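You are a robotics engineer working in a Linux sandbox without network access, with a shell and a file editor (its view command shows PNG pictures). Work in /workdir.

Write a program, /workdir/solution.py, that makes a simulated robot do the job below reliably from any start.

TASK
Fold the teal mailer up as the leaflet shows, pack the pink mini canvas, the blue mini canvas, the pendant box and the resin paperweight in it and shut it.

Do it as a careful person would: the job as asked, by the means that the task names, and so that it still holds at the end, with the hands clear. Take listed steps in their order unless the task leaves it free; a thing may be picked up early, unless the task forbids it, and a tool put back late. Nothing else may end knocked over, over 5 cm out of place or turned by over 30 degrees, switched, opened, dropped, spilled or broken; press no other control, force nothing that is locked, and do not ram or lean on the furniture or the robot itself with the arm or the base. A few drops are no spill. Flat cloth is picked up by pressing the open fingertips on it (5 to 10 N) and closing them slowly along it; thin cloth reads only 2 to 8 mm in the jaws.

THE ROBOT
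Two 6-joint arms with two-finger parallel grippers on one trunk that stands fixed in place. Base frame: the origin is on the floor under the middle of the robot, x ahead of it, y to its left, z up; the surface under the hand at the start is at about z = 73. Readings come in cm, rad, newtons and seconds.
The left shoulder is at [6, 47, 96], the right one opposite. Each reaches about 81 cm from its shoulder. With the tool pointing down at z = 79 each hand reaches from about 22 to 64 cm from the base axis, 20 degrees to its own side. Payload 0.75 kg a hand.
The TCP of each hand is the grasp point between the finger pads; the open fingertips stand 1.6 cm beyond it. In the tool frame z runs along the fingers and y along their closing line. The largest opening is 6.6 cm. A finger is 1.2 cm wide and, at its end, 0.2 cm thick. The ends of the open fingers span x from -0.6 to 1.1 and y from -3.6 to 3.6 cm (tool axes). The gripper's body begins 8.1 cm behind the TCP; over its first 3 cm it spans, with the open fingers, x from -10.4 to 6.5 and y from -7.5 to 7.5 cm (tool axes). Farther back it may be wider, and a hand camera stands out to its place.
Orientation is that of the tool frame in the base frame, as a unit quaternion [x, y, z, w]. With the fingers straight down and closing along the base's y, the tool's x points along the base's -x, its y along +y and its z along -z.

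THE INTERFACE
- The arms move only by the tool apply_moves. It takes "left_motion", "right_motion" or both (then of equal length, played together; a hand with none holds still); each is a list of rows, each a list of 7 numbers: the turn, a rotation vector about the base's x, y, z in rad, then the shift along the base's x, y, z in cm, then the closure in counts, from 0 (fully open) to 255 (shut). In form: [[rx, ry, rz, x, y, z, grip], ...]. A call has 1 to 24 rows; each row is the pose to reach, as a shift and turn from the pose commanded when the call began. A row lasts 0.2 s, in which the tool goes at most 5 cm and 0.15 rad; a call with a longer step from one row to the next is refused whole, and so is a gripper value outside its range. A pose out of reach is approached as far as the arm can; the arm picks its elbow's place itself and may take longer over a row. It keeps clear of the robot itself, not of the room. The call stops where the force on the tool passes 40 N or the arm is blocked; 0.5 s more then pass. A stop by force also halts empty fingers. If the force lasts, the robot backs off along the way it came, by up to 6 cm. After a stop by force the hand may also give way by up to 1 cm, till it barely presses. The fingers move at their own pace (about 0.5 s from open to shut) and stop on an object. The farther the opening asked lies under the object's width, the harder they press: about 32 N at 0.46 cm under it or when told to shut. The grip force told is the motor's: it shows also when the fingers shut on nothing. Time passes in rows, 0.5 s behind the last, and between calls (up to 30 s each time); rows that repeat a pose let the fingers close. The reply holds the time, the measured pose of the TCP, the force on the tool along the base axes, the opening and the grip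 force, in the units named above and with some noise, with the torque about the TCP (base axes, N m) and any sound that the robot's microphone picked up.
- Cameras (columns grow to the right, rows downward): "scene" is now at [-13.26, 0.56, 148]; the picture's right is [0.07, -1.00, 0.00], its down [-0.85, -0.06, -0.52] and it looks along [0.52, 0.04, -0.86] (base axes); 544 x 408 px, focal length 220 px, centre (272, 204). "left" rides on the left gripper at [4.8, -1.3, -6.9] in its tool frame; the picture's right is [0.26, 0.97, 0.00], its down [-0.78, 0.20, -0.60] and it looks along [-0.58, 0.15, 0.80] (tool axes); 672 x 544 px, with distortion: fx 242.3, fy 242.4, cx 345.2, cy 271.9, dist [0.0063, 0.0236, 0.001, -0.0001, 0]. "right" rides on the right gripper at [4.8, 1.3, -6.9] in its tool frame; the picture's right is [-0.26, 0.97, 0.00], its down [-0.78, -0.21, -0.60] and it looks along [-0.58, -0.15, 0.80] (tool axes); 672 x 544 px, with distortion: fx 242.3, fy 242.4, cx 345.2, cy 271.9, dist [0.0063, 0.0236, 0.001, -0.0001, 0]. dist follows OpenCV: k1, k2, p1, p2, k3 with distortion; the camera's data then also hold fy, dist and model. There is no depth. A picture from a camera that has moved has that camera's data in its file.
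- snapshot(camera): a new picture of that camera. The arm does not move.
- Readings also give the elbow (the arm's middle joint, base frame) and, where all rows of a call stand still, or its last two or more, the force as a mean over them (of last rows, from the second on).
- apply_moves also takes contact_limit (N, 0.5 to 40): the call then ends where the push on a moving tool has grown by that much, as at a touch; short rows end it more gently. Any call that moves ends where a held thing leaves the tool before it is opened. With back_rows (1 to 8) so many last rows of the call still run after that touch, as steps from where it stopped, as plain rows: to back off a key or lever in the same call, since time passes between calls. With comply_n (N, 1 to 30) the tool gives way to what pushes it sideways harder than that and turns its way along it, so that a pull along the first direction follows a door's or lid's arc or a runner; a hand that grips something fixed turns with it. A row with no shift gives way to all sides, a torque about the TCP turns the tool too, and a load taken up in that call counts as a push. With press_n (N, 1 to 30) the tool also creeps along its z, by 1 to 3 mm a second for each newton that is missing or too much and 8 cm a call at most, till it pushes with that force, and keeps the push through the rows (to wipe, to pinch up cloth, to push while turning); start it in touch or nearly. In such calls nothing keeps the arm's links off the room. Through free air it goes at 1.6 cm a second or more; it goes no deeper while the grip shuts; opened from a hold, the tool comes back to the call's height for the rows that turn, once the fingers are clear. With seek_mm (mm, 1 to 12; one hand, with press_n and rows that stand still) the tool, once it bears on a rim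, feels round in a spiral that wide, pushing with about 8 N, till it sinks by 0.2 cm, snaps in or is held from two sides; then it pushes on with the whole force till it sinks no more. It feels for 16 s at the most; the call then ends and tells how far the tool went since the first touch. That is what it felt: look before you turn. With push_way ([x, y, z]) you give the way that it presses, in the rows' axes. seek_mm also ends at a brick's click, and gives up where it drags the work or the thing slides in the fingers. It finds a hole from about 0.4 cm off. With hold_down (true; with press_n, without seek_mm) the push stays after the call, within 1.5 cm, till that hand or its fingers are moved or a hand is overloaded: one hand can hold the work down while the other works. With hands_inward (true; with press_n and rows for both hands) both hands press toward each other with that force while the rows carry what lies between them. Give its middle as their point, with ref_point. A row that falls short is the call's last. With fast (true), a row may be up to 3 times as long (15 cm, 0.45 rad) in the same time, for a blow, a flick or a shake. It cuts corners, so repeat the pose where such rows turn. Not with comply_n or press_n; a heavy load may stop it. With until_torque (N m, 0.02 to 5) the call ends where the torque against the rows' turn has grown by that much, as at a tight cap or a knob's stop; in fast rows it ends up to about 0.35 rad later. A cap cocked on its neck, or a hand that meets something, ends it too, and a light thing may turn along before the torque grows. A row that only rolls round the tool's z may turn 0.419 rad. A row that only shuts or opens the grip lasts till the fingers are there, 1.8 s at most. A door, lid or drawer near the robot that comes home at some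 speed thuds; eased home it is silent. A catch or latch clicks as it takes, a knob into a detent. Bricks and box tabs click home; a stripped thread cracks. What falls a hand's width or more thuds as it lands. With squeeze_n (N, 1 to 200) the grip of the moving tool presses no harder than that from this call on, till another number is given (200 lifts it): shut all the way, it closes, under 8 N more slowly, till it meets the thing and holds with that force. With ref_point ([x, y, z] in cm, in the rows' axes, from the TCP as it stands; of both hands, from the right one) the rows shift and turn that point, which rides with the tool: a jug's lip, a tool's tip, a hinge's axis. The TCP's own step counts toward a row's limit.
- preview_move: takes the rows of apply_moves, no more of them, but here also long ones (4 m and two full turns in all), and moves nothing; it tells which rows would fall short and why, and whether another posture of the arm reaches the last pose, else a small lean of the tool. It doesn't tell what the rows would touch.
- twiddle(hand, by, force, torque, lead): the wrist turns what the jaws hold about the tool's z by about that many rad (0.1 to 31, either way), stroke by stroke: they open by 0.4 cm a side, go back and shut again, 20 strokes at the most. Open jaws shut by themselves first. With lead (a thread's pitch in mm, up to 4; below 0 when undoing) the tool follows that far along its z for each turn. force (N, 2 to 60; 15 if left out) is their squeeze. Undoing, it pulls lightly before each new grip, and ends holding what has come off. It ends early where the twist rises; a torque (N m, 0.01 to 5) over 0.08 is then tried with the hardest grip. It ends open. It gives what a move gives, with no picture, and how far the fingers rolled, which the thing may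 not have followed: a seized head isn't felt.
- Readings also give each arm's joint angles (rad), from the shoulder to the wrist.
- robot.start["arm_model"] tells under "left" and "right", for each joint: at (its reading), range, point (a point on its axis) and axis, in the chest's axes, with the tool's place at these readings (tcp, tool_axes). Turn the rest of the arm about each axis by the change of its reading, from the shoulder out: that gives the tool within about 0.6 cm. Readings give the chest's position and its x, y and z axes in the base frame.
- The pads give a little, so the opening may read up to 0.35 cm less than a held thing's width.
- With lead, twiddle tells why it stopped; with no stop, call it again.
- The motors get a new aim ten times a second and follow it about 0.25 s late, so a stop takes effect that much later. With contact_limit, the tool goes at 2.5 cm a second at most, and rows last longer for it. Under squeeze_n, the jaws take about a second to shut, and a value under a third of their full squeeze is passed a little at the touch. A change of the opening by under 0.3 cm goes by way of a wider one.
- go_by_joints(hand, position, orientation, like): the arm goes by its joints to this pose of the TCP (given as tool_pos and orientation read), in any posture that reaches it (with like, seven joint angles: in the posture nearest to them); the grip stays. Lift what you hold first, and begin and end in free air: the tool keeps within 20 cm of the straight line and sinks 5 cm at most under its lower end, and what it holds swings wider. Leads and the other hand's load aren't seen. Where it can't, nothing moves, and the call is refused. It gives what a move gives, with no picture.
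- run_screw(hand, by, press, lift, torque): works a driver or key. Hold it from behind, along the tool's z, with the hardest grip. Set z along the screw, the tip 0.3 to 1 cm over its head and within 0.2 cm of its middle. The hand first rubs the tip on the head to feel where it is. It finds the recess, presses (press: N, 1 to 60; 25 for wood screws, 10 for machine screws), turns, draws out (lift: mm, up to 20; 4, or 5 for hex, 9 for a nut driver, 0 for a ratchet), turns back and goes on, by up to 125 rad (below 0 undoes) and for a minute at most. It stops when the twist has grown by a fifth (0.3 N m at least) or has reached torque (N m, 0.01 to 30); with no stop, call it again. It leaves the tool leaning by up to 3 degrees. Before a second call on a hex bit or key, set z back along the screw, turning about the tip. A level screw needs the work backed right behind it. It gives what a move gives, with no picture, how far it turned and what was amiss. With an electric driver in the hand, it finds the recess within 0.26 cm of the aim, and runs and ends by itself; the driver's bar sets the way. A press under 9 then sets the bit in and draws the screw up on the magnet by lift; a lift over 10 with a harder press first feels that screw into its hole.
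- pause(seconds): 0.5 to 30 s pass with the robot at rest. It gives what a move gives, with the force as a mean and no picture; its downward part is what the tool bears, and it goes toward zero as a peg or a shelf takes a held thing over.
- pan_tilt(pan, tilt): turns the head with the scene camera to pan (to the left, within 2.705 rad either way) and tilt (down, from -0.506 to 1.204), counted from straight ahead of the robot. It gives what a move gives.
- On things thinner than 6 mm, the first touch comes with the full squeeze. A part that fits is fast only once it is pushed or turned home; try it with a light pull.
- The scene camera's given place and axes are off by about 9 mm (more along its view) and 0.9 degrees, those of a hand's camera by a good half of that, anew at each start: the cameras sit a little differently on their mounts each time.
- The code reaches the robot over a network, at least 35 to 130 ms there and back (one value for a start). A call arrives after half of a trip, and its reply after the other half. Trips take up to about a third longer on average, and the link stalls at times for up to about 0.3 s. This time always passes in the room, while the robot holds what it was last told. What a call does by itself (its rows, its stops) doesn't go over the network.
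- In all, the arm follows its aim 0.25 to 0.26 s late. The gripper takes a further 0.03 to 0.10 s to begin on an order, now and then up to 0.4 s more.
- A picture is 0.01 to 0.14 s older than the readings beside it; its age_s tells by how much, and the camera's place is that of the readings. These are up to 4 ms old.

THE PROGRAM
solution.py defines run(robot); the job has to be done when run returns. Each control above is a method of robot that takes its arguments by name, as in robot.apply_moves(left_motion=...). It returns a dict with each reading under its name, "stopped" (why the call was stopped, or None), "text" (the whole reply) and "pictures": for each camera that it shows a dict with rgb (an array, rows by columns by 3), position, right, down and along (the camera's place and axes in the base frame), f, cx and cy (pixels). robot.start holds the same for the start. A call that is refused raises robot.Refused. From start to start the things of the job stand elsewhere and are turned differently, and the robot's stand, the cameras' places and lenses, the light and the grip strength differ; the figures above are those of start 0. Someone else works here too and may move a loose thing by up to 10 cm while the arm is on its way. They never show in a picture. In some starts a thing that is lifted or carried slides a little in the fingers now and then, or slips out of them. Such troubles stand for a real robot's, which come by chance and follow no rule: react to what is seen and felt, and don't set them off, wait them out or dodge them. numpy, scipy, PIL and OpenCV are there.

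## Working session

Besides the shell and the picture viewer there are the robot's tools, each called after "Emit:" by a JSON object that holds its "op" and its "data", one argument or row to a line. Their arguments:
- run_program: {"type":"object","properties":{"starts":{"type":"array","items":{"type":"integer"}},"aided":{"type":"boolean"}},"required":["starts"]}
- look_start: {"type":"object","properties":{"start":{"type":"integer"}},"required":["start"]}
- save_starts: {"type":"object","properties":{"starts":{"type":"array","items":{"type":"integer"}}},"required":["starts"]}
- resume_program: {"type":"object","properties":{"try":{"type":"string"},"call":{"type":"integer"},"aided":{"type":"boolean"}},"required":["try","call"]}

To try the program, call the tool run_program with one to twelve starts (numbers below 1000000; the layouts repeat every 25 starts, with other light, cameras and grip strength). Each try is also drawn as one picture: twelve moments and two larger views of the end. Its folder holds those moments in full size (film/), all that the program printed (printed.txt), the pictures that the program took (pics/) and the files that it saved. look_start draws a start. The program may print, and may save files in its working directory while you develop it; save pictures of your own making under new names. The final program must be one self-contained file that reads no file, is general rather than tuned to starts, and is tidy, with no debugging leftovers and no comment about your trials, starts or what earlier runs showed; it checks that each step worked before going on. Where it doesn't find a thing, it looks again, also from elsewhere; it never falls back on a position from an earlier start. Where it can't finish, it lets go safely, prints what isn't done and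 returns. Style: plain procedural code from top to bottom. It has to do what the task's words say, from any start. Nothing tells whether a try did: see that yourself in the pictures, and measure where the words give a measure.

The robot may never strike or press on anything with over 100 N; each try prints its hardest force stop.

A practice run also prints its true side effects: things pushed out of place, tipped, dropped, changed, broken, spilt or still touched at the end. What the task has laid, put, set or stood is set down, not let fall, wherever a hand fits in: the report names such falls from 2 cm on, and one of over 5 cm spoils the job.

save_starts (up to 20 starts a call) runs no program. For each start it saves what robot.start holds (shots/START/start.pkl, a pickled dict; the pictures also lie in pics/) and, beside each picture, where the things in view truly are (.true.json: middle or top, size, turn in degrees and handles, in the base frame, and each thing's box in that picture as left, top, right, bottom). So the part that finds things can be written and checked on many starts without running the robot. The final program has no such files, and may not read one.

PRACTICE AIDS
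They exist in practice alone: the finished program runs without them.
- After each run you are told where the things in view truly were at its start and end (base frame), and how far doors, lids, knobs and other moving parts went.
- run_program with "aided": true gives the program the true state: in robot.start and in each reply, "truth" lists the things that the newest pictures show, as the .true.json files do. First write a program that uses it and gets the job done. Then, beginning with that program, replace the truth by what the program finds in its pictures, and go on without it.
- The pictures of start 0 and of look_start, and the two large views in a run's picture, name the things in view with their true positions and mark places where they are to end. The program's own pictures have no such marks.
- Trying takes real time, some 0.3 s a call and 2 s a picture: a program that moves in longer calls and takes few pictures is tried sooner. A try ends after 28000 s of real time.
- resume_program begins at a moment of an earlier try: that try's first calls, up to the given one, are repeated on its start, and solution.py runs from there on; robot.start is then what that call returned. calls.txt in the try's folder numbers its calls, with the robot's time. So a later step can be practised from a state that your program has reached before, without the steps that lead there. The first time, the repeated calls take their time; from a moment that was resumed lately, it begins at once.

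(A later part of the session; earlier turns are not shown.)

```bash
cd /workdir/dev; cat p_head.py p_model.py p_finger.py p_move.py
```

```text
import cv2
import numpy as np
from scipy.spatial.transform import Rotation as Rot

HANDS = ('left', 'right')
UP = np.array([0.0, 0.0, 1.0])
S = {}


def unit(v):
    return np.array(v, float) / np.linalg.norm(v)


def turn_about(axis, degrees):
    return cv2.Rodrigues(unit(axis) * np.radians(degrees))[0]


def frame(along, closing):
    """A tool orientation with the fingers along one direction, closing as nearly as can be along another."""
    z = unit(along)
    y = unit(closing - z * (np.array(closing) @ z))
    return np.c_[np.cross(y, z), y, z]


def flat_pose(x, y, yaw):
    return pose(turn_about(UP, yaw), [x, y, TABLE])


def yaw_of(T):
    return np.degrees(np.arctan2(T[1, 0], T[0, 0]))


# ---------------------------------------------------------------- the mailer's shape
# Mailer frame: origin under the middle of the floor panel, x along the long side, y toward the lid.
CARD = 0.28
TABLE = 73.0


def mirrored(half):
    return half + [(-x, y) for x, y in reversed(half)]


def make_panels():
    """name -> (parent, point on the crease, axis of the fold, outline in the flat blank)"""
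    panels = {
        'floor': (None, None, None, mirrored([(9.82, -5.9), (9.82, 5.9)])),
        'front': ('floor', (0, -5.9), (-1, 0), mirrored([(0.4, -10.62), (0.9, -11.05), (1.08, -11.62), (9.5, -11.62), (9.5, -5.9)])),
        'back': ('floor', (0, 5.9), (1, 0), mirrored([(9.5, 5.9), (9.5, 11.7)])),
        'lid': ('back', (0, 11.7), (1, 0), mirrored([(8.67, 11.7), (8.67, 23.15)])),
        'tuck': ('lid', (0, 23.15), (1, 0), mirrored([(8.2, 23.15), (8.2, 26.1), (7.95, 27.05), (7.25, 27.85), (6.1, 28.25)])),
    }
    ear = [(9.5, 6.15), (14.5, 6.15), (14.88, 6.53), (14.88, 9.8), (12.45, 11.18), (9.5, 11.4)]
    for s, side in ((-1, 'L'), (1, 'R')):
        for name, parent, x0, outline in (
                ('fear', 'front', 9.5, [(x, -y) for x, y in ear]),
                ('bear', 'back', 9.5, ear),
                ('outer', 'floor', 9.82, [(9.82, -5.9), (15.64, -5.9), (15.64, 5.9), (9.82, 5.9)]),
                ('top', 'outer' + side, 15.64, [(15.64, -5.58), (16.32, -5.58), (16.32, 5.58), (15.64, 5.58)]),
                ('inner', 'top' + side, 16.32, [(16.32, -5.55), (21.75, -5.35), (21.75, 5.35), (16.32, 5.55)]),
                ('wing', 'lid', 8.67, [(8.67, 11.85), (9.8, 12.12), (11.0, 12.9), (12.2, 14.35), (13.55, 16.8), (13.55, 20.7), (8.67, 22.42)])):
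            panels[name + side] = (parent, (s * x0, 0), (0, -s), [(s * x, y) for x, y in outline])
    return panels


PANELS = make_panels()
NAMES = list(PANELS)
SLOTS = [[(sx * x, sy * y) for x, y in ((8.89, 1.86), (9.35, 1.86), (9.35, 4.29), (8.89, 4.29))] for sx in (-1, 1) for sy in (-1, 1)]


def make_chart():
    """A raster of the flat blank (20 cells a cm) that holds each panel's number, and points along all panel edges."""
    chart = np.full((900, 960), -1, np.int8)
    rim = []
    for k, name in enumerate(NAMES):
        for hole, outline in enumerate([PANELS[name][3]] + (SLOTS if name == 'floor' else [])):
            poly = np.array(outline, float)
            cv2.fillPoly(chart, [np.round((poly + (24, 14)) * 320).astype(np.int32)], -1 if hole else k, shift=4)
            ahead = np.roll(poly, -1, 0)
            turn = np.sign(np.sum(poly[:, 0] * ahead[:, 1] - poly[:, 1] * ahead[:, 0])) * (-1 if hole else 1)
            for a, b in zip(poly, ahead):
                length = np.linalg.norm(b - a)
                along = (b - a) / length
                count = int(length / 0.4)
                rim += [(k, *(a + (b - a) * (i + 0.5) / count), *along, turn) for i in range(count)]
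    return chart, np.array(rim)


CHART, RIM = make_chart()


def fold(angles):
    """Each panel's turn and shift in the mailer frame, for crease angles in degrees."""
    turns, shifts = {'floor': np.eye(3)}, {'floor': np.array([0, 0, CARD / 2])}
    for name in NAMES[1:]:
        parent, point, axis, _ = PANELS[name]
        turn = cv2.Rodrigues(np.array([*axis, 0.0]) * np.radians(angles.get(name, 0.0)))[0]
        point = np.array([*point, 0.0])
        turns[name] = turns[parent] @ turn
        shifts[name] = shifts[parent] + turns[parent] @ (point - turn @ point)
    return np.array([turns[n] for n in NAMES]), np.array([shifts[n] for n in NAMES])


def on_panel(angles, name, x, y, up=0.0):
    """Where the blank's point (x, y) lies in the mailer frame."""
    turns, shifts = fold(angles)
    k = NAMES.index(name)
    return turns[k] @ [x, y, up] + shifts[k]


def cast(shape, eye, rays):
    """The panel that each ray meets first (-1 for none)."""
    first, nearest = np.full(len(rays), -1), np.full(len(rays), np.inf)
    for k, (turn, shift) in enumerate(zip(*shape)):
        o, d = (eye - shift) @ turn, rays @ turn
        t = (np.sign(o[2]) * CARD / 2 - o[2]) / np.where(np.abs(d[:, 2]) < 1e-9, 1e-9, d[:, 2])
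        col = np.clip((o[0] + t * d[:, 0] + 24) * 20 + 0.5, 0, 959).astype(int)
        row = np.clip((o[1] + t * d[:, 1] + 14) * 20 + 0.5, 0, 899).astype(int)
        hit = (CHART[row, col] == k) & (t > 0) & (t < nearest)
        first[hit], nearest[hit] = k, t[hit]
    return first


# ---------------------------------------------------------------- cameras
# A pose is a 4 x 4 matrix; a camera's columns are the picture's right, its down, its view and its place.
def pose(turn, place):
    T = np.eye(4)
    T[:3, :3], T[:3, 3] = turn, place
    return T


def nudge(v):
    return pose(cv2.Rodrigues(np.array(v[:3], float))[0], v[3:6])


def camera_of(pic):
    u, _, vt = np.linalg.svd(np.array([pic['right'], pic['down'], pic['along']], float).T)
    return pose(u @ vt, pic['position'])


def distort(pic, x, y):
    k1, k2, p1, p2, k3 = pic.get('dist', (0, 0, 0, 0, 0))
    r = np.minimum(x * x + y * y, 6.0)
    g = 1 + r * (k1 + r * (k2 + r * k3))
    return x * g + 2 * p1 * x * y + p2 * (r + 2 * x * x), y * g + p1 * (r + 2 * y * y) + 2 * p2 * x * y


def project(pic, cam, points):
    c = (np.asarray(points, float) - cam[:3, 3]) @ cam[:3, :3]
    z = np.maximum(c[..., 2], 1e-2)
    x, y = distort(pic, c[..., 0] / z, c[..., 1] / z)
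    return np.stack([pic['f'] * x + pic['cx'], pic.get('fy', pic['f']) * y + pic['cy']], -1)


def rays_of(pic, cam, pixels):
    x0, y0 = (pixels[:, 0] - pic['cx']) / pic['f'], (pixels[:, 1] - pic['cy']) / pic.get('fy', pic['f'])
    x0, y0 = np.clip(x0, -2.2, 2.2), np.clip(y0, -2.2, 2.2)
    x, y = x0, y0
    for _ in range(12):
        xd, yd = distort(pic, x, y)
        x, y = x + 0.55 * (x0 - xd), y + 0.55 * (y0 - yd)
    return np.c_[x, y, np.ones_like(x)] @ cam[:3, :3].T


def sample(image, pixels):
    pixels = np.clip(pixels, -1e4, 1e4).astype(np.float32)
    return cv2.remap(image, pixels[..., 0], pixels[..., 1], cv2.INTER_LINEAR, borderMode=cv2.BORDER_REPLICATE)


def in_picture(pic, pixels, margin):
    h, w = pic['rgb'].shape[:2]
    return (pixels[..., 0] > margin) & (pixels[..., 0] < w - 1 - margin) & (pixels[..., 1] > margin) & (pixels[..., 1] < h - 1 - margin)


def channels(pic):
    """Adds to a picture how teal and how bright each pixel is, with the table's colour taken as white."""
    if 'teal' not in pic:
        rgb = cv2.GaussianBlur(pic['rgb'].astype(np.float32), (0, 0), 0.7)
        flat = rgb[::4, ::4].reshape(-1, 3)
        pale = flat[flat.min(1) > 0.6 * flat.max(1)]
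        pale = pale[pale.sum(1) >= np.percentile(pale.sum(1), 75)] if len(pale) > 50 else flat
        pic['white'] = rgb / np.maximum(np.median(pale, 0), 60).astype(np.float32)
        pic['teal'] = (pic['white'][..., 1] + pic['white'][..., 2]) / 2 - pic['white'][..., 0]
        pic['light'] = pic['white'].mean(2)
        pic['is_teal'] = (pic['teal'] > 0.05) & (pic['teal'] > 0.35 * pic['light'])
    return pic


# ---------------------------------------------------------------- fitting the mailer to a picture
def rim_points(shape, eye, rim):
    """Points on the panels' edges, on the face that the eye sees, and the edges' directions."""
    k = rim[:, 0].astype(int)
    turns, shifts = shape[0][k], shape[1][k]
    face = np.sign(np.einsum('ij,ij->i', eye - shifts, turns[:, :, 2]))
    points = np.einsum('ijk,ik->ij', turns, np.c_[rim[:, 1:3], face * CARD / 2]) + shifts
    return points, np.einsum('ijk,ik->ij', turns[:, :, :2], rim[:, 3:5]), face


def outline_in(pic, cam, angles):
    """The edge points that lie on the mailer's outline in this picture, with their pixels and outward normals."""
    shape = fold(angles)
    points, along, face = rim_points(shape, cam[:3, 3], RIM)
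    uv = project(pic, cam, points)
    step = project(pic, cam, points + 0.05 * along) - uv
    scale = np.linalg.norm(step, axis=1) + 1e-9
    normal = np.c_[-step[:, 1], step[:, 0]] / scale[:, None] * (face * RIM[:, 5])[:, None]
    keep = in_picture(pic, uv, 6) & ((points - cam[:3, 3]) @ cam[:3, 2] > 1) & (scale > 0.03)
    for off, want in ((-1.5, RIM[:, 0]), (2.0, -1), (4.0, -1)):
        keep &= cast(shape, cam[:3, 3], rays_of(pic, cam, uv + off * normal)) == want
    return RIM[keep], uv[keep], normal[keep]


def find_edges(pic, uv, normal, reach):
    """Along each normal, the nearest step from teal to something pale. Gives its offset and whether there is one."""
    offs = np.arange(-reach - 7, reach + 8.0)
    line = uv[:, None] + offs[None, :, None] * normal[:, None]
    teal, light = sample(pic['teal'], line), sample(pic['light'], line)
    inside = sample(pic['is_teal'].astype(np.float32), line) > 0.5
    drop = np.zeros_like(teal)
    drop[:, 1:-1] = teal[:, :-2] - teal[:, 2:]
    mid = np.arange(7, len(offs) - 7)
    pale = np.max([light[:, mid + i] - np.maximum(teal[:, mid + i], 0) for i in (2, 4, 7)], 0)
    good = ((drop[:, mid] >= drop[:, mid - 1]) & (drop[:, mid] > drop[:, mid + 1]) & (drop[:, mid] > 0.2 * teal[:, mid - 3])
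            & inside[:, mid - 3] & (teal[:, mid + 3] < 0.45 * teal[:, mid - 3]) & (pale > 0.33) & in_picture(pic, line[:, mid], 3))
    best = mid[np.argmin(np.where(good, np.abs(offs[mid]), 1e3), 1)]
    rows = np.arange(len(uv))
    a, b, c = (drop[rows, best + i] for i in (-1, 0, 1))
    return offs[best] + np.clip(0.5 * (a - c) / np.minimum(a - 2 * b + c, -1e-6), -0.5, 0.5), good.any(1)


def fit_view(pic, cam, angles, loose, slack, reaches=(24, 14, 8, 5, 3, 3)):
    """Moves the camera (given in the mailer frame) and the loose creases till the outline matches the picture.
    loose: crease -> doubt in degrees; slack: 6 doubts of the mailer's pose, in rad and cm.
    Gives the camera, the angles and how many outline points matched, of how many."""
    channels(pic)
    free = list(loose)
    doubt = np.r_[slack, [loose[n] for n in free]]

    def state(v):
        w = v * doubt
        return nudge(w) @ cam, {**angles, **{n: angles.get(n, 0.0) + d for n, d in zip(free, w[6:])}}

    v, matched, total = np.zeros(len(doubt)), 0, 0
    for reach in reaches:
        rim, uv, normal = outline_in(pic, *state(v))
        if len(rim) < 8:
            return cam, angles, 0, len(rim)
        off, found = find_edges(pic, uv, normal, reach)
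        total = len(rim)
        rim, goal, normal = rim[found], (uv + off[:, None] * normal)[found], normal[found]
        if len(rim) < 8:
            return cam, angles, 0, total

        def miss(u):
            c, a = state(u)
            return np.sum((project(pic, c, rim_points(fold(a), c[:3, 3], rim)[0]) - goal) * normal, 1)

        for _ in range(3):
            e = miss(v)
            J = np.array([(miss(v + 1e-3 * d) - e) / 1e-3 for d in np.eye(len(v))]).T
            width = max(0.7, reach / 4)
            w = 0.3 / width ** 2 / (1 + (e / width) ** 2)
            v = v - np.linalg.solve(J.T @ (J * w[:, None]) + np.eye(len(v)), J.T @ (w * e) + v)
        matched = int(np.sum(np.abs(miss(v)) < 1.3))
    return (*state(v), matched, total)
# ---------------------------------------------------------------- where the hand camera sits on the hand
# Two straight edges of a shut finger in the tool frame (a point at the tip, and the slopes dx/dz and dy/dz) and the tip's own edge.
FINGER = [0.844, 0.195, 1.64, -0.208, -0.416, -0.127, -0.007, 0.35, -0.095]


def finger_edges(opening, shape=FINGER):
    """Short pieces (start, end) along the fingers' outlines, each with a point inside the finger."""
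    x1, y1, z1, dx1, dy1, x0, y0, dx0, dy0 = shape
    pieces = []
    for s in (-1, 1):
        def at(x, y, z):
            return [x, s * (opening / 2 + y), z]
        for d in np.linspace(0.35, 4.0, 16):
            inside = at(0.25, 0.1 * d, z1 - d)
            pieces.append([at(x1 - dx1 * e, y1 - dy1 * e, z1 - e) for e in (d, d + 0.1)] + [inside])
            pieces.append([at(x0 - dx0 * e, y0 - dy0 * e, z1 - e) for e in (d, d + 0.1)] + [inside])
        for f in np.linspace(0.25, 0.7, 8):
            pieces.append([at(x0 + (x1 - x0) * e, 0.0, z1) for e in (f, f + 0.05)] + [at(0.25, 0.2, z1 - 1)])
    return np.array(pieces)


def finger_steps(pic, mount, pieces, reach):
    """Where the dark fingers end along the normals of the pieces: pixels, normals, and whether it is clear there."""
    a, b, inside = project(pic, mount, pieces).transpose(1, 0, 2)
    normal = (b - a)[:, ::-1] * (1, -1) / np.linalg.norm(b - a, axis=1)[:, None]
    normal *= np.sign(np.sum(normal * (a - inside), 1))[:, None]
    offs = np.arange(-reach - 3, reach + 4.0)
    top = sample(channels(pic)['white'].max(2), a[:, None] + offs[None, :, None] * normal[:, None])
    mid = np.arange(3, len(offs) - 3)
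    rise = np.zeros_like(top)
    rise[:, 1:-1] = top[:, 2:] - top[:, :-2]
    good = ((rise[:, mid] >= rise[:, mid - 1]) & (rise[:, mid] > rise[:, mid + 1]) & (top[:, mid - 3] < 0.33)
            & (top[:, mid + 3] > 1.7 * top[:, mid - 3]) & (top[:, mid + 3] > 0.33) & (rise[:, mid] > 0.06))
    best = mid[np.argmin(np.where(good, np.abs(offs[mid]), 1e3), 1)]
    p, q, r = (rise[np.arange(len(a)), best + i] for i in (-1, 0, 1))
    off = offs[best] + np.clip(0.5 * (p - r) / np.minimum(p - 2 * q + r, -1e-6), -0.5, 0.5)
    return a + off[:, None] * normal, normal, good.any(1)


def fit_mount(pic, mount, opening):
    """The camera's true pose in the tool frame, from the open fingers' outlines; and the share of them that matched."""
    pieces = finger_edges(opening)
    doubt = np.array([0.01, 0.01, 0.01, 0.4, 0.4, 0.4])
    v = np.zeros(6)
    for reach in (45, 30, 20, 12, 6, 4, 3):
        goal, normal, found = finger_steps(pic, mount @ nudge(v * doubt), pieces, reach)

        def miss(u):
            return np.sum((project(pic, mount @ nudge(u * doubt), pieces[:, 0]) - goal) * normal, 1)[found]

        for _ in range(4):
            e = miss(v)
            J = np.array([(miss(v + 1e-3 * d) - e) / 1e-3 for d in np.eye(6)]).T
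            width = max(0.6, reach / 4)
            w = 0.5 / width ** 2 / (1 + (e / width) ** 2)
            v = v - np.linalg.solve(J.T @ (J * w[:, None]) + np.eye(6), J.T @ (w * e) + v)
    return mount @ nudge(v * doubt), np.sum(np.abs(miss(v)) < 1.2) / len(pieces)


def nominal_mount(hand):
    s = 1 if hand == 'left' else -1
    along, right = np.array([-0.577, 0.153 * s, 0.802]), np.array([0.256 * s, 0.967, 0.0])
    return camera_of({'right': right, 'down': np.cross(along, right), 'along': along, 'position': [4.8, -1.28 * s, -6.93]})
# ---------------------------------------------------------------- moving the hands
def counts(opening):
    return int(np.clip(round(255 * (1 - opening / 6.6)), 0, 255))


def note(reply):
    if 'left_tool_pos' in reply:
        S['now'] = reply
    return reply


def read_pose(hand):
    return pose(Rot.from_quat(S['now'][hand + '_orientation']).as_matrix(), S['now'][hand + '_tool_pos'])


def true_pose(hand):
    """The reading, corrected by what the hand's camera has shown."""
    T = read_pose(hand)
    return pose(T[:3, :3] @ S['twist'][hand], T[:3, 3] + S['shift'][hand])


def joints(hand):
    return np.array(S['now'][hand + '_joint angles'])[JOINTS]


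def as_read(hand, T):
    """What the readings say when the tool truly is at T."""
    return pose(T[:3, :3] @ S['twist'][hand].T, T[:3, 3] - S['shift'][hand])


def between(T, goal, step, turn):
    g = gap(goal, T)
    n = int(max(np.linalg.norm(g[3:]) / step, np.linalg.norm(g[:3]) / turn)) + 1
    return [pose(cv2.Rodrigues(g[:3] * i / n)[0] @ T[:3, :3], T[:3, 3] + g[3:] * i / n) for i in range(1, n + 1)]


def rebase(hand):
    """Takes the hand's present miss as an error to be made up, not as a load."""
    S['aim'][hand] = inverse(S['chain'][hand], read_pose(hand), joints(hand))[0]


def commands_through(hand, way, step, turn, led):
    """The poses to command, a row apart, for a way of (pose, grip) points. Each joint may be led by its dead band."""
    chain, q, lead, band = S['chain'][hand], S['aim'][hand], S['lead'][hand], S['band'][hand]
    T = forward(chain, q)[0]
    last = forward(chain, q + lead)[0]
    out = [(last, S['grip'][hand])]
    for goal, grip in way:
        S['grip'][hand] = S['grip'][hand] if grip is None else grip
        for T in between(T, as_read(hand, goal), step, turn):
            ahead = inverse(chain, T, q)[0]
            q, lead = ahead, np.clip(lead + 12 * led * (ahead - q), -band, band)
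            out += [(C, S['grip'][hand]) for C in between(out[-1][0], forward(chain, q + lead)[0], 4.8, 0.145)]
    S['aim'][hand], S['lead'][hand] = q, lead
    return out


def play(ways, step=3.5, turn=0.125, touching=False, led=True, **options):
    """Takes one or both hands through their ways. A hand that is touching keeps its aim, so it presses but does not wind up."""
    plans = {hand: commands_through(hand, way, step, turn, led) for hand, way in ways.items()}
    count = max(len(plan) for plan in plans.values())
    plans = {hand: plan + plan[-1:] * (count - len(plan)) for hand, plan in plans.items()}
    for i in range(0, count - 1, 24):
        motions = {hand + '_motion': [[*map(float, gap(C, plan[i][0])), grip] for C, grip in plan[i + 1:i + 25]] for hand, plan in plans.items()}
        reply = note(S['robot'].apply_moves(**motions, **options))
        if reply['stopped']:
            break
    for hand in HANDS:
        if reply['stopped']:
            S['lead'][hand] = np.zeros(6)
        if reply['stopped'] or (hand in plans and not touching):
            rebase(hand)
    return not reply['stopped']


def move(hand, *goals, grip=None, **options):
    return play({hand: [(goal, grip) for goal in goals]}, **options)


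def aim_of(hand):
    T = forward(S['chain'][hand], S['aim'][hand])[0]
    return pose(T[:3, :3] @ S['twist'][hand], T[:3, 3] + S['shift'][hand])


def settle(hand, goal, near=0.2, tries=2):
    """Corrects the hand's pose in free air till it is near the goal."""
    for _ in range(tries):
        g = gap(goal, true_pose(hand))
        if np.linalg.norm(g[3:]) < near and np.linalg.norm(g[:3]) < 0.12 * near:
            break
        move(hand, goal)
    return np.linalg.norm(gap(goal, true_pose(hand))[3:])


def shifted(T, by):
    return pose(T[:3, :3], T[:3, 3] + by)


def tip_of(finger=0, opening=6.6):
    """A fingertip in the tool frame: finger is -1 or 1 for one of them, 0 for the middle between them."""
    return np.array([0.36, finger * opening / 2, 1.64])


def at(point, turn, tip):
    """The tool's pose that puts the tip at a point, both point and turn being given in the mailer frame."""
    return S['mailer'] @ pose(turn, np.array(point, float) - turn @ tip)


def where(hand, tip):
    """The tip's place in the mailer frame."""
    return (np.linalg.inv(S['mailer']) @ true_pose(hand) @ [*tip, 1])[:3]


def wait(seconds):
    note(S['robot'].pause(seconds=seconds))


def snapshot(camera):
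    return note(S['robot'].snapshot(camera=camera))['pictures'][camera]


def begin(robot):
    S.update(robot=robot, now=robot.start, grip={h: 0 for h in HANDS}, twist={h: np.eye(3) for h in HANDS},
             shift={h: np.zeros(3) for h in HANDS}, angles={}, mount={}, usual={h: np.eye(3) for h in HANDS})
    S['chain'] = {h: arm_chain(robot.start['arm_model'][h], np.array(robot.start['chest position'])) for h in HANDS}
    S.update(aim={}, lead={h: np.zeros(6) for h in HANDS}, band={h: np.radians([0.15, 1.15, 0.4, 0.2, 0.35, 0.15]) for h in HANDS})
    for hand in HANDS:
        rebase(hand)
        S['mount'][hand] = fit_mount(robot.start['pictures'][hand], nominal_mount(hand), robot.start[hand + '_grip_width'])[0]
```

```bash
cd /workdir/dev; cat p_see.py p_arm.py p_look.py dbg.py i1.py mk.sh last.sh
```

```text
# ---------------------------------------------------------------- finding the mailer
def silhouette_miss(pic, cam, angles):
    """How many of a grid of pixels gainsay this shape of the mailer."""
    if 'grid' not in channels(pic):
        h, w = pic['teal'].shape
        step = 2 if w < 600 else 6
        v, u = np.mgrid[2:h:step, 2:w:step].reshape(2, -1)
        pale = (pic['light'] > 0.4) & ~pic['is_teal']
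        pic['grid'] = rays_of(pic, np.eye(4), np.c_[u, v].astype(float)), pic['is_teal'][v, u], pale[v, u]
    rays, teal, pale = pic['grid']
    hit = cast(fold(angles), cam[:3, 3], rays @ cam[:3, :3].T) >= 0
    return int(np.sum(hit & pale) + np.sum(~hit & teal))


def search_mailer(pic, angles, xs, ys, yaws):
    """The poses on a grid at which the mailer covers most teal in a picture of the scene camera, best first."""
    cam, shape = camera_of(channels(pic)), fold(angles)
    score = cv2.GaussianBlur(pic['is_teal'] - 1.0 * ((pic['light'] > 0.4) & ~pic['is_teal']), (0, 0), 1.2).astype(np.float32)
    row, col = np.mgrid[8:900:32, 12:960:32].reshape(2, -1)
    k = CHART[row, col]
    flat = np.c_[col / 20 - 24, row / 20 - 14, 0 * row][k >= 0]
    points = np.einsum('ijk,ik->ij', shape[0][k[k >= 0]], flat) + shape[1][k[k >= 0]]
    places = np.array([(x, y, TABLE) for x in xs for y in ys])
    found = []
    for yaw in yaws:
        total = sample(score, project(pic, cam, places[:, None] + points @ turn_about(UP, yaw).T)).mean(1)
        found.append((total.max(), flat_pose(*places[total.argmax(), :2], yaw)))
    return [T for _, T in sorted(found, key=lambda f: -f[0])]


def level(T):
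    return flat_pose(T[0, 3], T[1, 3], yaw_of(T))


def mailer_in_scene(pic, angles, near=None):
    """The mailer's pose in a picture of the scene camera, or None."""
    if near is None:
        grid = np.arange(20, 64, 1.5), np.arange(-14, 60, 1.5), np.arange(-180, 180, 6)
    else:
        span = np.arange(-15, 15.1, 1.25)
        grid = near[0, 3] + span, near[1, 3] + span, yaw_of(near) + np.arange(-60, 61, 6)
    fits = []
    for T in search_mailer(pic, angles, *grid)[:4]:
        cam, _, matched, total = fit_view(pic, np.linalg.inv(T) @ camera_of(pic), angles, {}, [0.004, 0.004, 0.1, 2, 2, 0.6], (6, 4, 3, 3))
        fits.append((matched, total, level(camera_of(pic) @ np.linalg.inv(cam))))
    matched, total, T = max(fits, key=lambda f: f[0])
    return T if matched > 0.3 * total and matched > 40 else None


def fit_hand_view(pic, cam, angles, loose, wide):
    """Fits the mailer to a hand camera's picture, and tries other angles for the loose creases."""
    slack = [0.02 * wide, 0.02 * wide, 0.05 * wide, 1.2 * wide, 1.2 * wide, 0.5 * wide]
    reaches = (40, 28, 18, 12, 8, 5, 3, 3) if wide > 1 else (20, 12, 8, 5, 3, 3)
    best = fit_view(pic, cam, angles, {n: min(d, 8) for n, d in loose.items()}, slack, reaches)
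    tried = {**dict.fromkeys(loose, 0.0), **best[1]}
    for name, doubt in loose.items():
        if doubt > 8:
            options = [a for a in angles.get(name, 0.0) + np.arange(-doubt, doubt + 1, 6.0) if a > -6] + [tried[name]]
            tried[name] = min(options, key=lambda a: silhouette_miss(pic, best[0], {**tried, name: a}))
    if any(tried[name] != best[1].get(name) for name in loose):
        other = fit_view(pic, best[0], tried, {n: min(d, 8) for n, d in loose.items()}, slack, reaches[-5:])
        best = min(best, other, key=lambda f: silhouette_miss(pic, f[0], f[1]))
    return best
# ---------------------------------------------------------------- the arm's geometry
JOINTS = [0, 1, 3, 4, 5, 6]


def arm_chain(model, chest):
    """Joint readings, points, axes and limits, and the tool's pose at these readings, in the base frame."""
    u, _, vt = np.linalg.svd(np.array(model['tool_axes'], float).T)
    axes = np.array(model['axis'], float)[JOINTS]
    return {'at': np.array(model['at'])[JOINTS], 'points': np.array(model['point'])[JOINTS] + chest,
            'axes': axes / np.linalg.norm(axes, axis=1)[:, None], 'range': np.array(model['range'])[JOINTS],
            'tool': pose(u @ vt, np.array(model['tcp']) + chest)}


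def forward(chain, q):
    """The tool's pose at the joint angles q, and the joints' axes and points."""
    T, axes, points = np.eye(4), [], []
    for axis, point, angle in zip(chain['axes'], chain['points'], q - chain['at']):
        axes.append(T[:3, :3] @ axis)
        points.append(T[:3, :3] @ point + T[:3, 3])
        turn = cv2.Rodrigues(axis * angle)[0]
        T = T @ pose(turn, point - turn @ point)
    return T @ chain['tool'], np.array(axes), np.array(points)


def jacobian(T, axes, points):
    return np.r_[axes.T, np.cross(axes, T[:3, 3] - points).T]


def gap(goal, T):
    """The turn and the shift that take T to the goal."""
    return np.r_[Rot.from_matrix(goal[:3, :3] @ T[:3, :3].T).as_rotvec(), goal[:3, 3] - T[:3, 3]]


def inverse(chain, goal, q):
    """Joint angles near q for a pose, and by how many cm they miss it."""
    weight = np.array([20, 20, 20, 1, 1, 1.0])
    for _ in range(40):
        T, axes, points = forward(chain, q)
        e, J = gap(goal, T) * weight, jacobian(T, axes, points) * weight[:, None]
        if np.linalg.norm(e) < 2e-3:
            break
        dq = np.linalg.solve(J.T @ J + 0.3 * np.eye(6), J.T @ e)
        q = np.clip(q + dq / max(1, np.abs(dq).max() / 0.3), chain['range'][:, 0], chain['range'][:, 1])
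    return q, np.linalg.norm(e)


# ---------------------------------------------------------------- getting about
PARK = {'left': pose(frame(-UP, [0, 1, 0]), [31, 62, 104]), 'right': pose(frame(-UP, [0, 1, 0]), [30, -45, 103])}


def sine(degrees):
    return np.sin(np.radians(degrees))


def cosine(degrees):
    return np.cos(np.radians(degrees))


def wrap(degrees):
    return (degrees + 180) % 360 - 180


def posture(hand, T):
    """Joint angles for a pose, with the elbow up, and by how many cm they miss it."""
    chain, goal = S['chain'][hand], as_read(hand, T)
    wrist = goal[:3, 3] - 20 * goal[:3, 2] - chain['points'][0]
    seed = np.array([-np.arctan2(wrist[1], wrist[0]), 0.2, 1.5, 0, 1.4, 0])
    fits = [inverse(chain, goal, seed + [0, 0, 0, 0, 0, roll]) for roll in (0, -2, 2)]
    return min(fits, key=lambda f: f[1] + 0.05 * abs(f[0][3]))


def strain(hand, poses):
    """How badly the arm would miss a way through these poses; the wrist's roll counts a little."""
    q, worst = posture(hand, poses[0])
    T = as_read(hand, poses[0])
    for goal in poses:
        for T in between(T, as_read(hand, goal), 8, 0.3):
            q, miss = inverse(S['chain'][hand], T, q)
            worst = max(worst, miss + 0.03 * abs(q[5]) + 0.3 * max(0, abs(q[5]) - 2.85))
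    return worst


def raised(T, height):
    return shifted(T, UP * max(0, height - T[2, 3]))


def travel(hand, goal, height, grip=None):
    """Goes up to a height, across by the joints, and down to the goal."""
    up, over = raised(aim_of(hand), height), raised(goal, height)
    chain = S['chain'][hand]
    start, end = inverse(chain, as_read(hand, up), S['aim'][hand])[0], posture(hand, over)[0]
    count = int(np.abs(end - start).max() / 0.11) + 1
    way = [forward(chain, start + (end - start) * i / count)[0] for i in range(1, count + 1)]
    way = [raised(pose(T[:3, :3] @ S['twist'][hand], T[:3, 3] + S['shift'][hand]), height - 1) for T in way]
    return play({hand: [(up, None)] + [(T, grip) for T in way + [goal]]}, step=4.5, turn=0.14)


def park(hand):
    if np.linalg.norm(true_pose(hand)[:3, 3] - PARK[hand][:3, 3]) > 4:
        travel(hand, PARK[hand], 102)


# ---------------------------------------------------------------- keeping track of the mailer
def look(hand, loose=None, wide=1, mailer_moves=True):
    """Takes a picture with a hand's camera and corrects the creases, the hand's lean and height, and the mailer's pose
    (or, if that is known, all of the hand's pose). Tells whether the mailer was recognised."""
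    pic = snapshot(hand)
    guess = np.linalg.inv(S['mailer']) @ true_pose(hand) @ S['mount'][hand]
    cam, angles, matched, total = fit_hand_view(pic, guess, S['angles'], loose or {}, wide)
    S['fit'] = pic, cam, angles, matched, total
    if matched < max(25, 0.35 * total):
        return False
    S['angles'] = angles
    seen, read = cam @ np.linalg.inv(S['mount'][hand]), read_pose(hand)
    if mailer_moves:
        lean = np.cross(seen[2, :3], (read[:3, :3] @ S['usual'][hand])[2])
        S['twist'][hand] = S['usual'][hand] @ cv2.Rodrigues(lean)[0]
        S['shift'][hand] = UP * (TABLE + seen[2, 3] - read[2, 3])
        S['mailer'] = level(true_pose(hand) @ np.linalg.inv(seen))
    else:
        T = S['mailer'] @ seen
        S['twist'][hand], S['shift'][hand] = read[:3, :3].T @ T[:3, :3], T[:3, 3] - read[:3, 3]
    return True


def overview(height=17):
    """A pose from which the left hand's camera sees the mailer."""
    x, y = S['mailer'][:2, 3]
    return pose(frame(-UP, [0, 1, 0]), [np.clip(x - 5, 30, 48), max(y, 5), TABLE + height])


def find_mailer(loose=None):
    """Finds the mailer afresh: roughly with the head's camera, then with the left hand's."""
    for pan, tilt in ((0.45, 0.95), (0.1, 1.0), (0.75, 0.9)):
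        park('left')
        note(S['robot'].pan_tilt(pan=pan, tilt=tilt))
        T = mailer_in_scene(snapshot('scene'), S['angles'])
        if T is None:
            continue
        S['mailer'] = T
        travel('left', overview(27 if S['angles'].get('back', 0) > 20 else 17), 100, grip=0)
        if look('left', loose, 3):
            error = wrap(yaw_of(T) - yaw_of(S['mailer']))
            if abs(error) < 8:
                turn = true_pose('left')[:3, :3]
                S['twist']['left'] = S['usual']['left'] = S['twist']['left'] @ turn.T @ turn_about(UP, error) @ turn
                return look('left', loose)
    return False
import pickle,time,os
np.set_printoptions(precision=2,suppress=True,linewidth=200)
TR={}
_note=note
def note(r):
    for e in r.get('truth',[]): TR[e['name']]=e
    if 'truth' in r: S['truth']=r['truth']
    if r.get('stopped'): print('  STOP',str(r['stopped'])[:110])
    return _note(r)
SHORT={'front wall':'front','back wall':'back','lid':'lid','tuck flap':'tuck'}
for _s,_S in (('left','L'),('right','R')):
    for _a,_b in (('front ear','fear'),('back ear','bear'),('outer wall','outer'),('wall top','top'),('inner wall','inner'),('lid wing','wing')): SHORT[_s+' '+_a]=_b+_S
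def tangles(cur=True):
    return {SHORT[e['name'][12:]]:e['now'] for e in (S.get('truth',[]) if cur else TR.values()) if 'now' in e}
def fmt(d,lim=1.5): return ' '.join(f"{n}={a:.0f}" for n,a in sorted(d.items()) if abs(a)>=lim)
def angs():
    m=TR.get('teal mailer'); s='' if m is None else f"{m['centre']} y{m['yaw']:.0f} t{m['tilt']:.0f} "
    return s+fmt(tangles())
def extra(r):
    return [l[:90] for l in r['text'].split('\n') if not any(l.startswith(k) for k in ('t:','left_','right_','chest','head','left joints','right joints','stops so'))]
def show(tag,h='left',tip=None):
    r=S['now']; tip=tip_of() if tip is None else tip
    print(f"{NC[0]} {tag} {h[0]} {where(h,tip).round(1)} F{np.array(r[h+'_ft_force']).round(0)} w{r[h+'_grip_width']:.1f} | {angs()}",*extra(r))
def true_mailer():
    m=TR['teal mailer']; S['mailer']=flat_pose(*m['centre'][:2],m['yaw'])
_look=look; NL=[0]
def look(hand,*a,**k):
    t=time.process_time(); M0=S['mailer']; A0=dict(S['angles']); g0=np.linalg.inv(M0)@true_pose(hand)@S['mount'][hand]
    ok=_look(hand,*a,**k); pic,cam,ang,n,tot=S['fit']; M=S['mailer']; m=TR.get('teal mailer'); ta=tangles()
    e='' if m is None else f"err {M[:2,3]-m['centre'][:2]} {wrap(yaw_of(M)-m['yaw']):.1f}"
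    d=' '.join(f"{q}={v:.0f}"+(f"({ta[q]:.0f})" if q in ta else '') for q,v in ang.items() if q in ((a[0] if a else k.get('loose')) or {}))
    print(f"{NC[0]} look{NL[0]} {hand[0]} {'ok' if ok else 'FAIL'} {n}/{tot} {e} {d} {time.process_time()-t:.1f}s")
    pickle.dump(dict(pic={q:v for q,v in pic.items() if q not in('white','teal','light','is_teal','grid')},guess=g0,before=A0,cam=cam,angles=ang,args=(a,k),truth=tangles(False),hand=hand,ok=ok),open(f'look{NL[0]:03d}.pkl','wb')); NL[0]+=1
    if not ok and CHEAT:
        snapshot('scene'); true_mailer(); S['angles'].update(tangles()); return True
    return ok
CHEAT=False
NC=[0]
class Spy:
    def __init__(s,r): s.r=r; s.start=r.start; s.Refused=r.Refused
    def __getattr__(s,n):
        def f(**k):
            NC[0]+=1; return getattr(s.r,n)(**k)
        return f
def checkpoint(name):
    print('CHECKPOINT',name,NC[0],'t',S['now']['t'])
    pickle.dump(({k:v for k,v in S.items() if k not in('robot','now','fit')},NC[0],TR),open(f'cp_{name}.pkl','wb'))
def restore(robot,path):
    st,NC[0],tr=pickle.load(open(path,'rb')); S.update(st); TR.update(tr); S['robot']=Spy(robot); note(robot.start); S.setdefault('usual',dict(S['twist']))
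_print=print; _log=open('log.txt','a')
def print(*a,**k): _print(*a,file=_log,flush=True)
CHEAT=True
def run(robot):
    restore(robot,'/workdir/runs/044_start14/cp_back.pkl')
    for ear,goal in (('bearL',flat_pose(45,43,92)),('fearL',flat_pose(40,43,88)),('fearR',None)):
        if goal is not None: print(carry(goal)); show('carried')
        print(work_ear(ear,[(62,0),(62,142),(90 if ear!='fearL' else 80,86)],[50] if ear[0]=='b' else [0,20,40])); checkpoint(ear)
    if not raise_flap((outward('R')*16.2,outward('R')),'innerR',5.55): return
    checkpoint('sidelifted')
    print(raise_side('R',22)); checkpoint('sideup')
    roll_side('R')
#!/bin/bash
cd /workdir/dev; cat p_head.py p_model.py p_see.py p_finger.py p_arm.py p_move.py p_look.py p_ops.py dbg.py "$@" > ../solution.py; python3 -m py_compile ../solution.py; date
#!/bin/bash
# last.sh [grep -v pattern] : logs of the newest run
cd /workdir; date; n=$(ls -d runs/* | tail -1 | sed 's/_.*//'); for d in ${n}_*; do echo "== $d"; grep -v -E "${1:-^$}" $d/log.txt | cut -c1-${2:-230}; done
```

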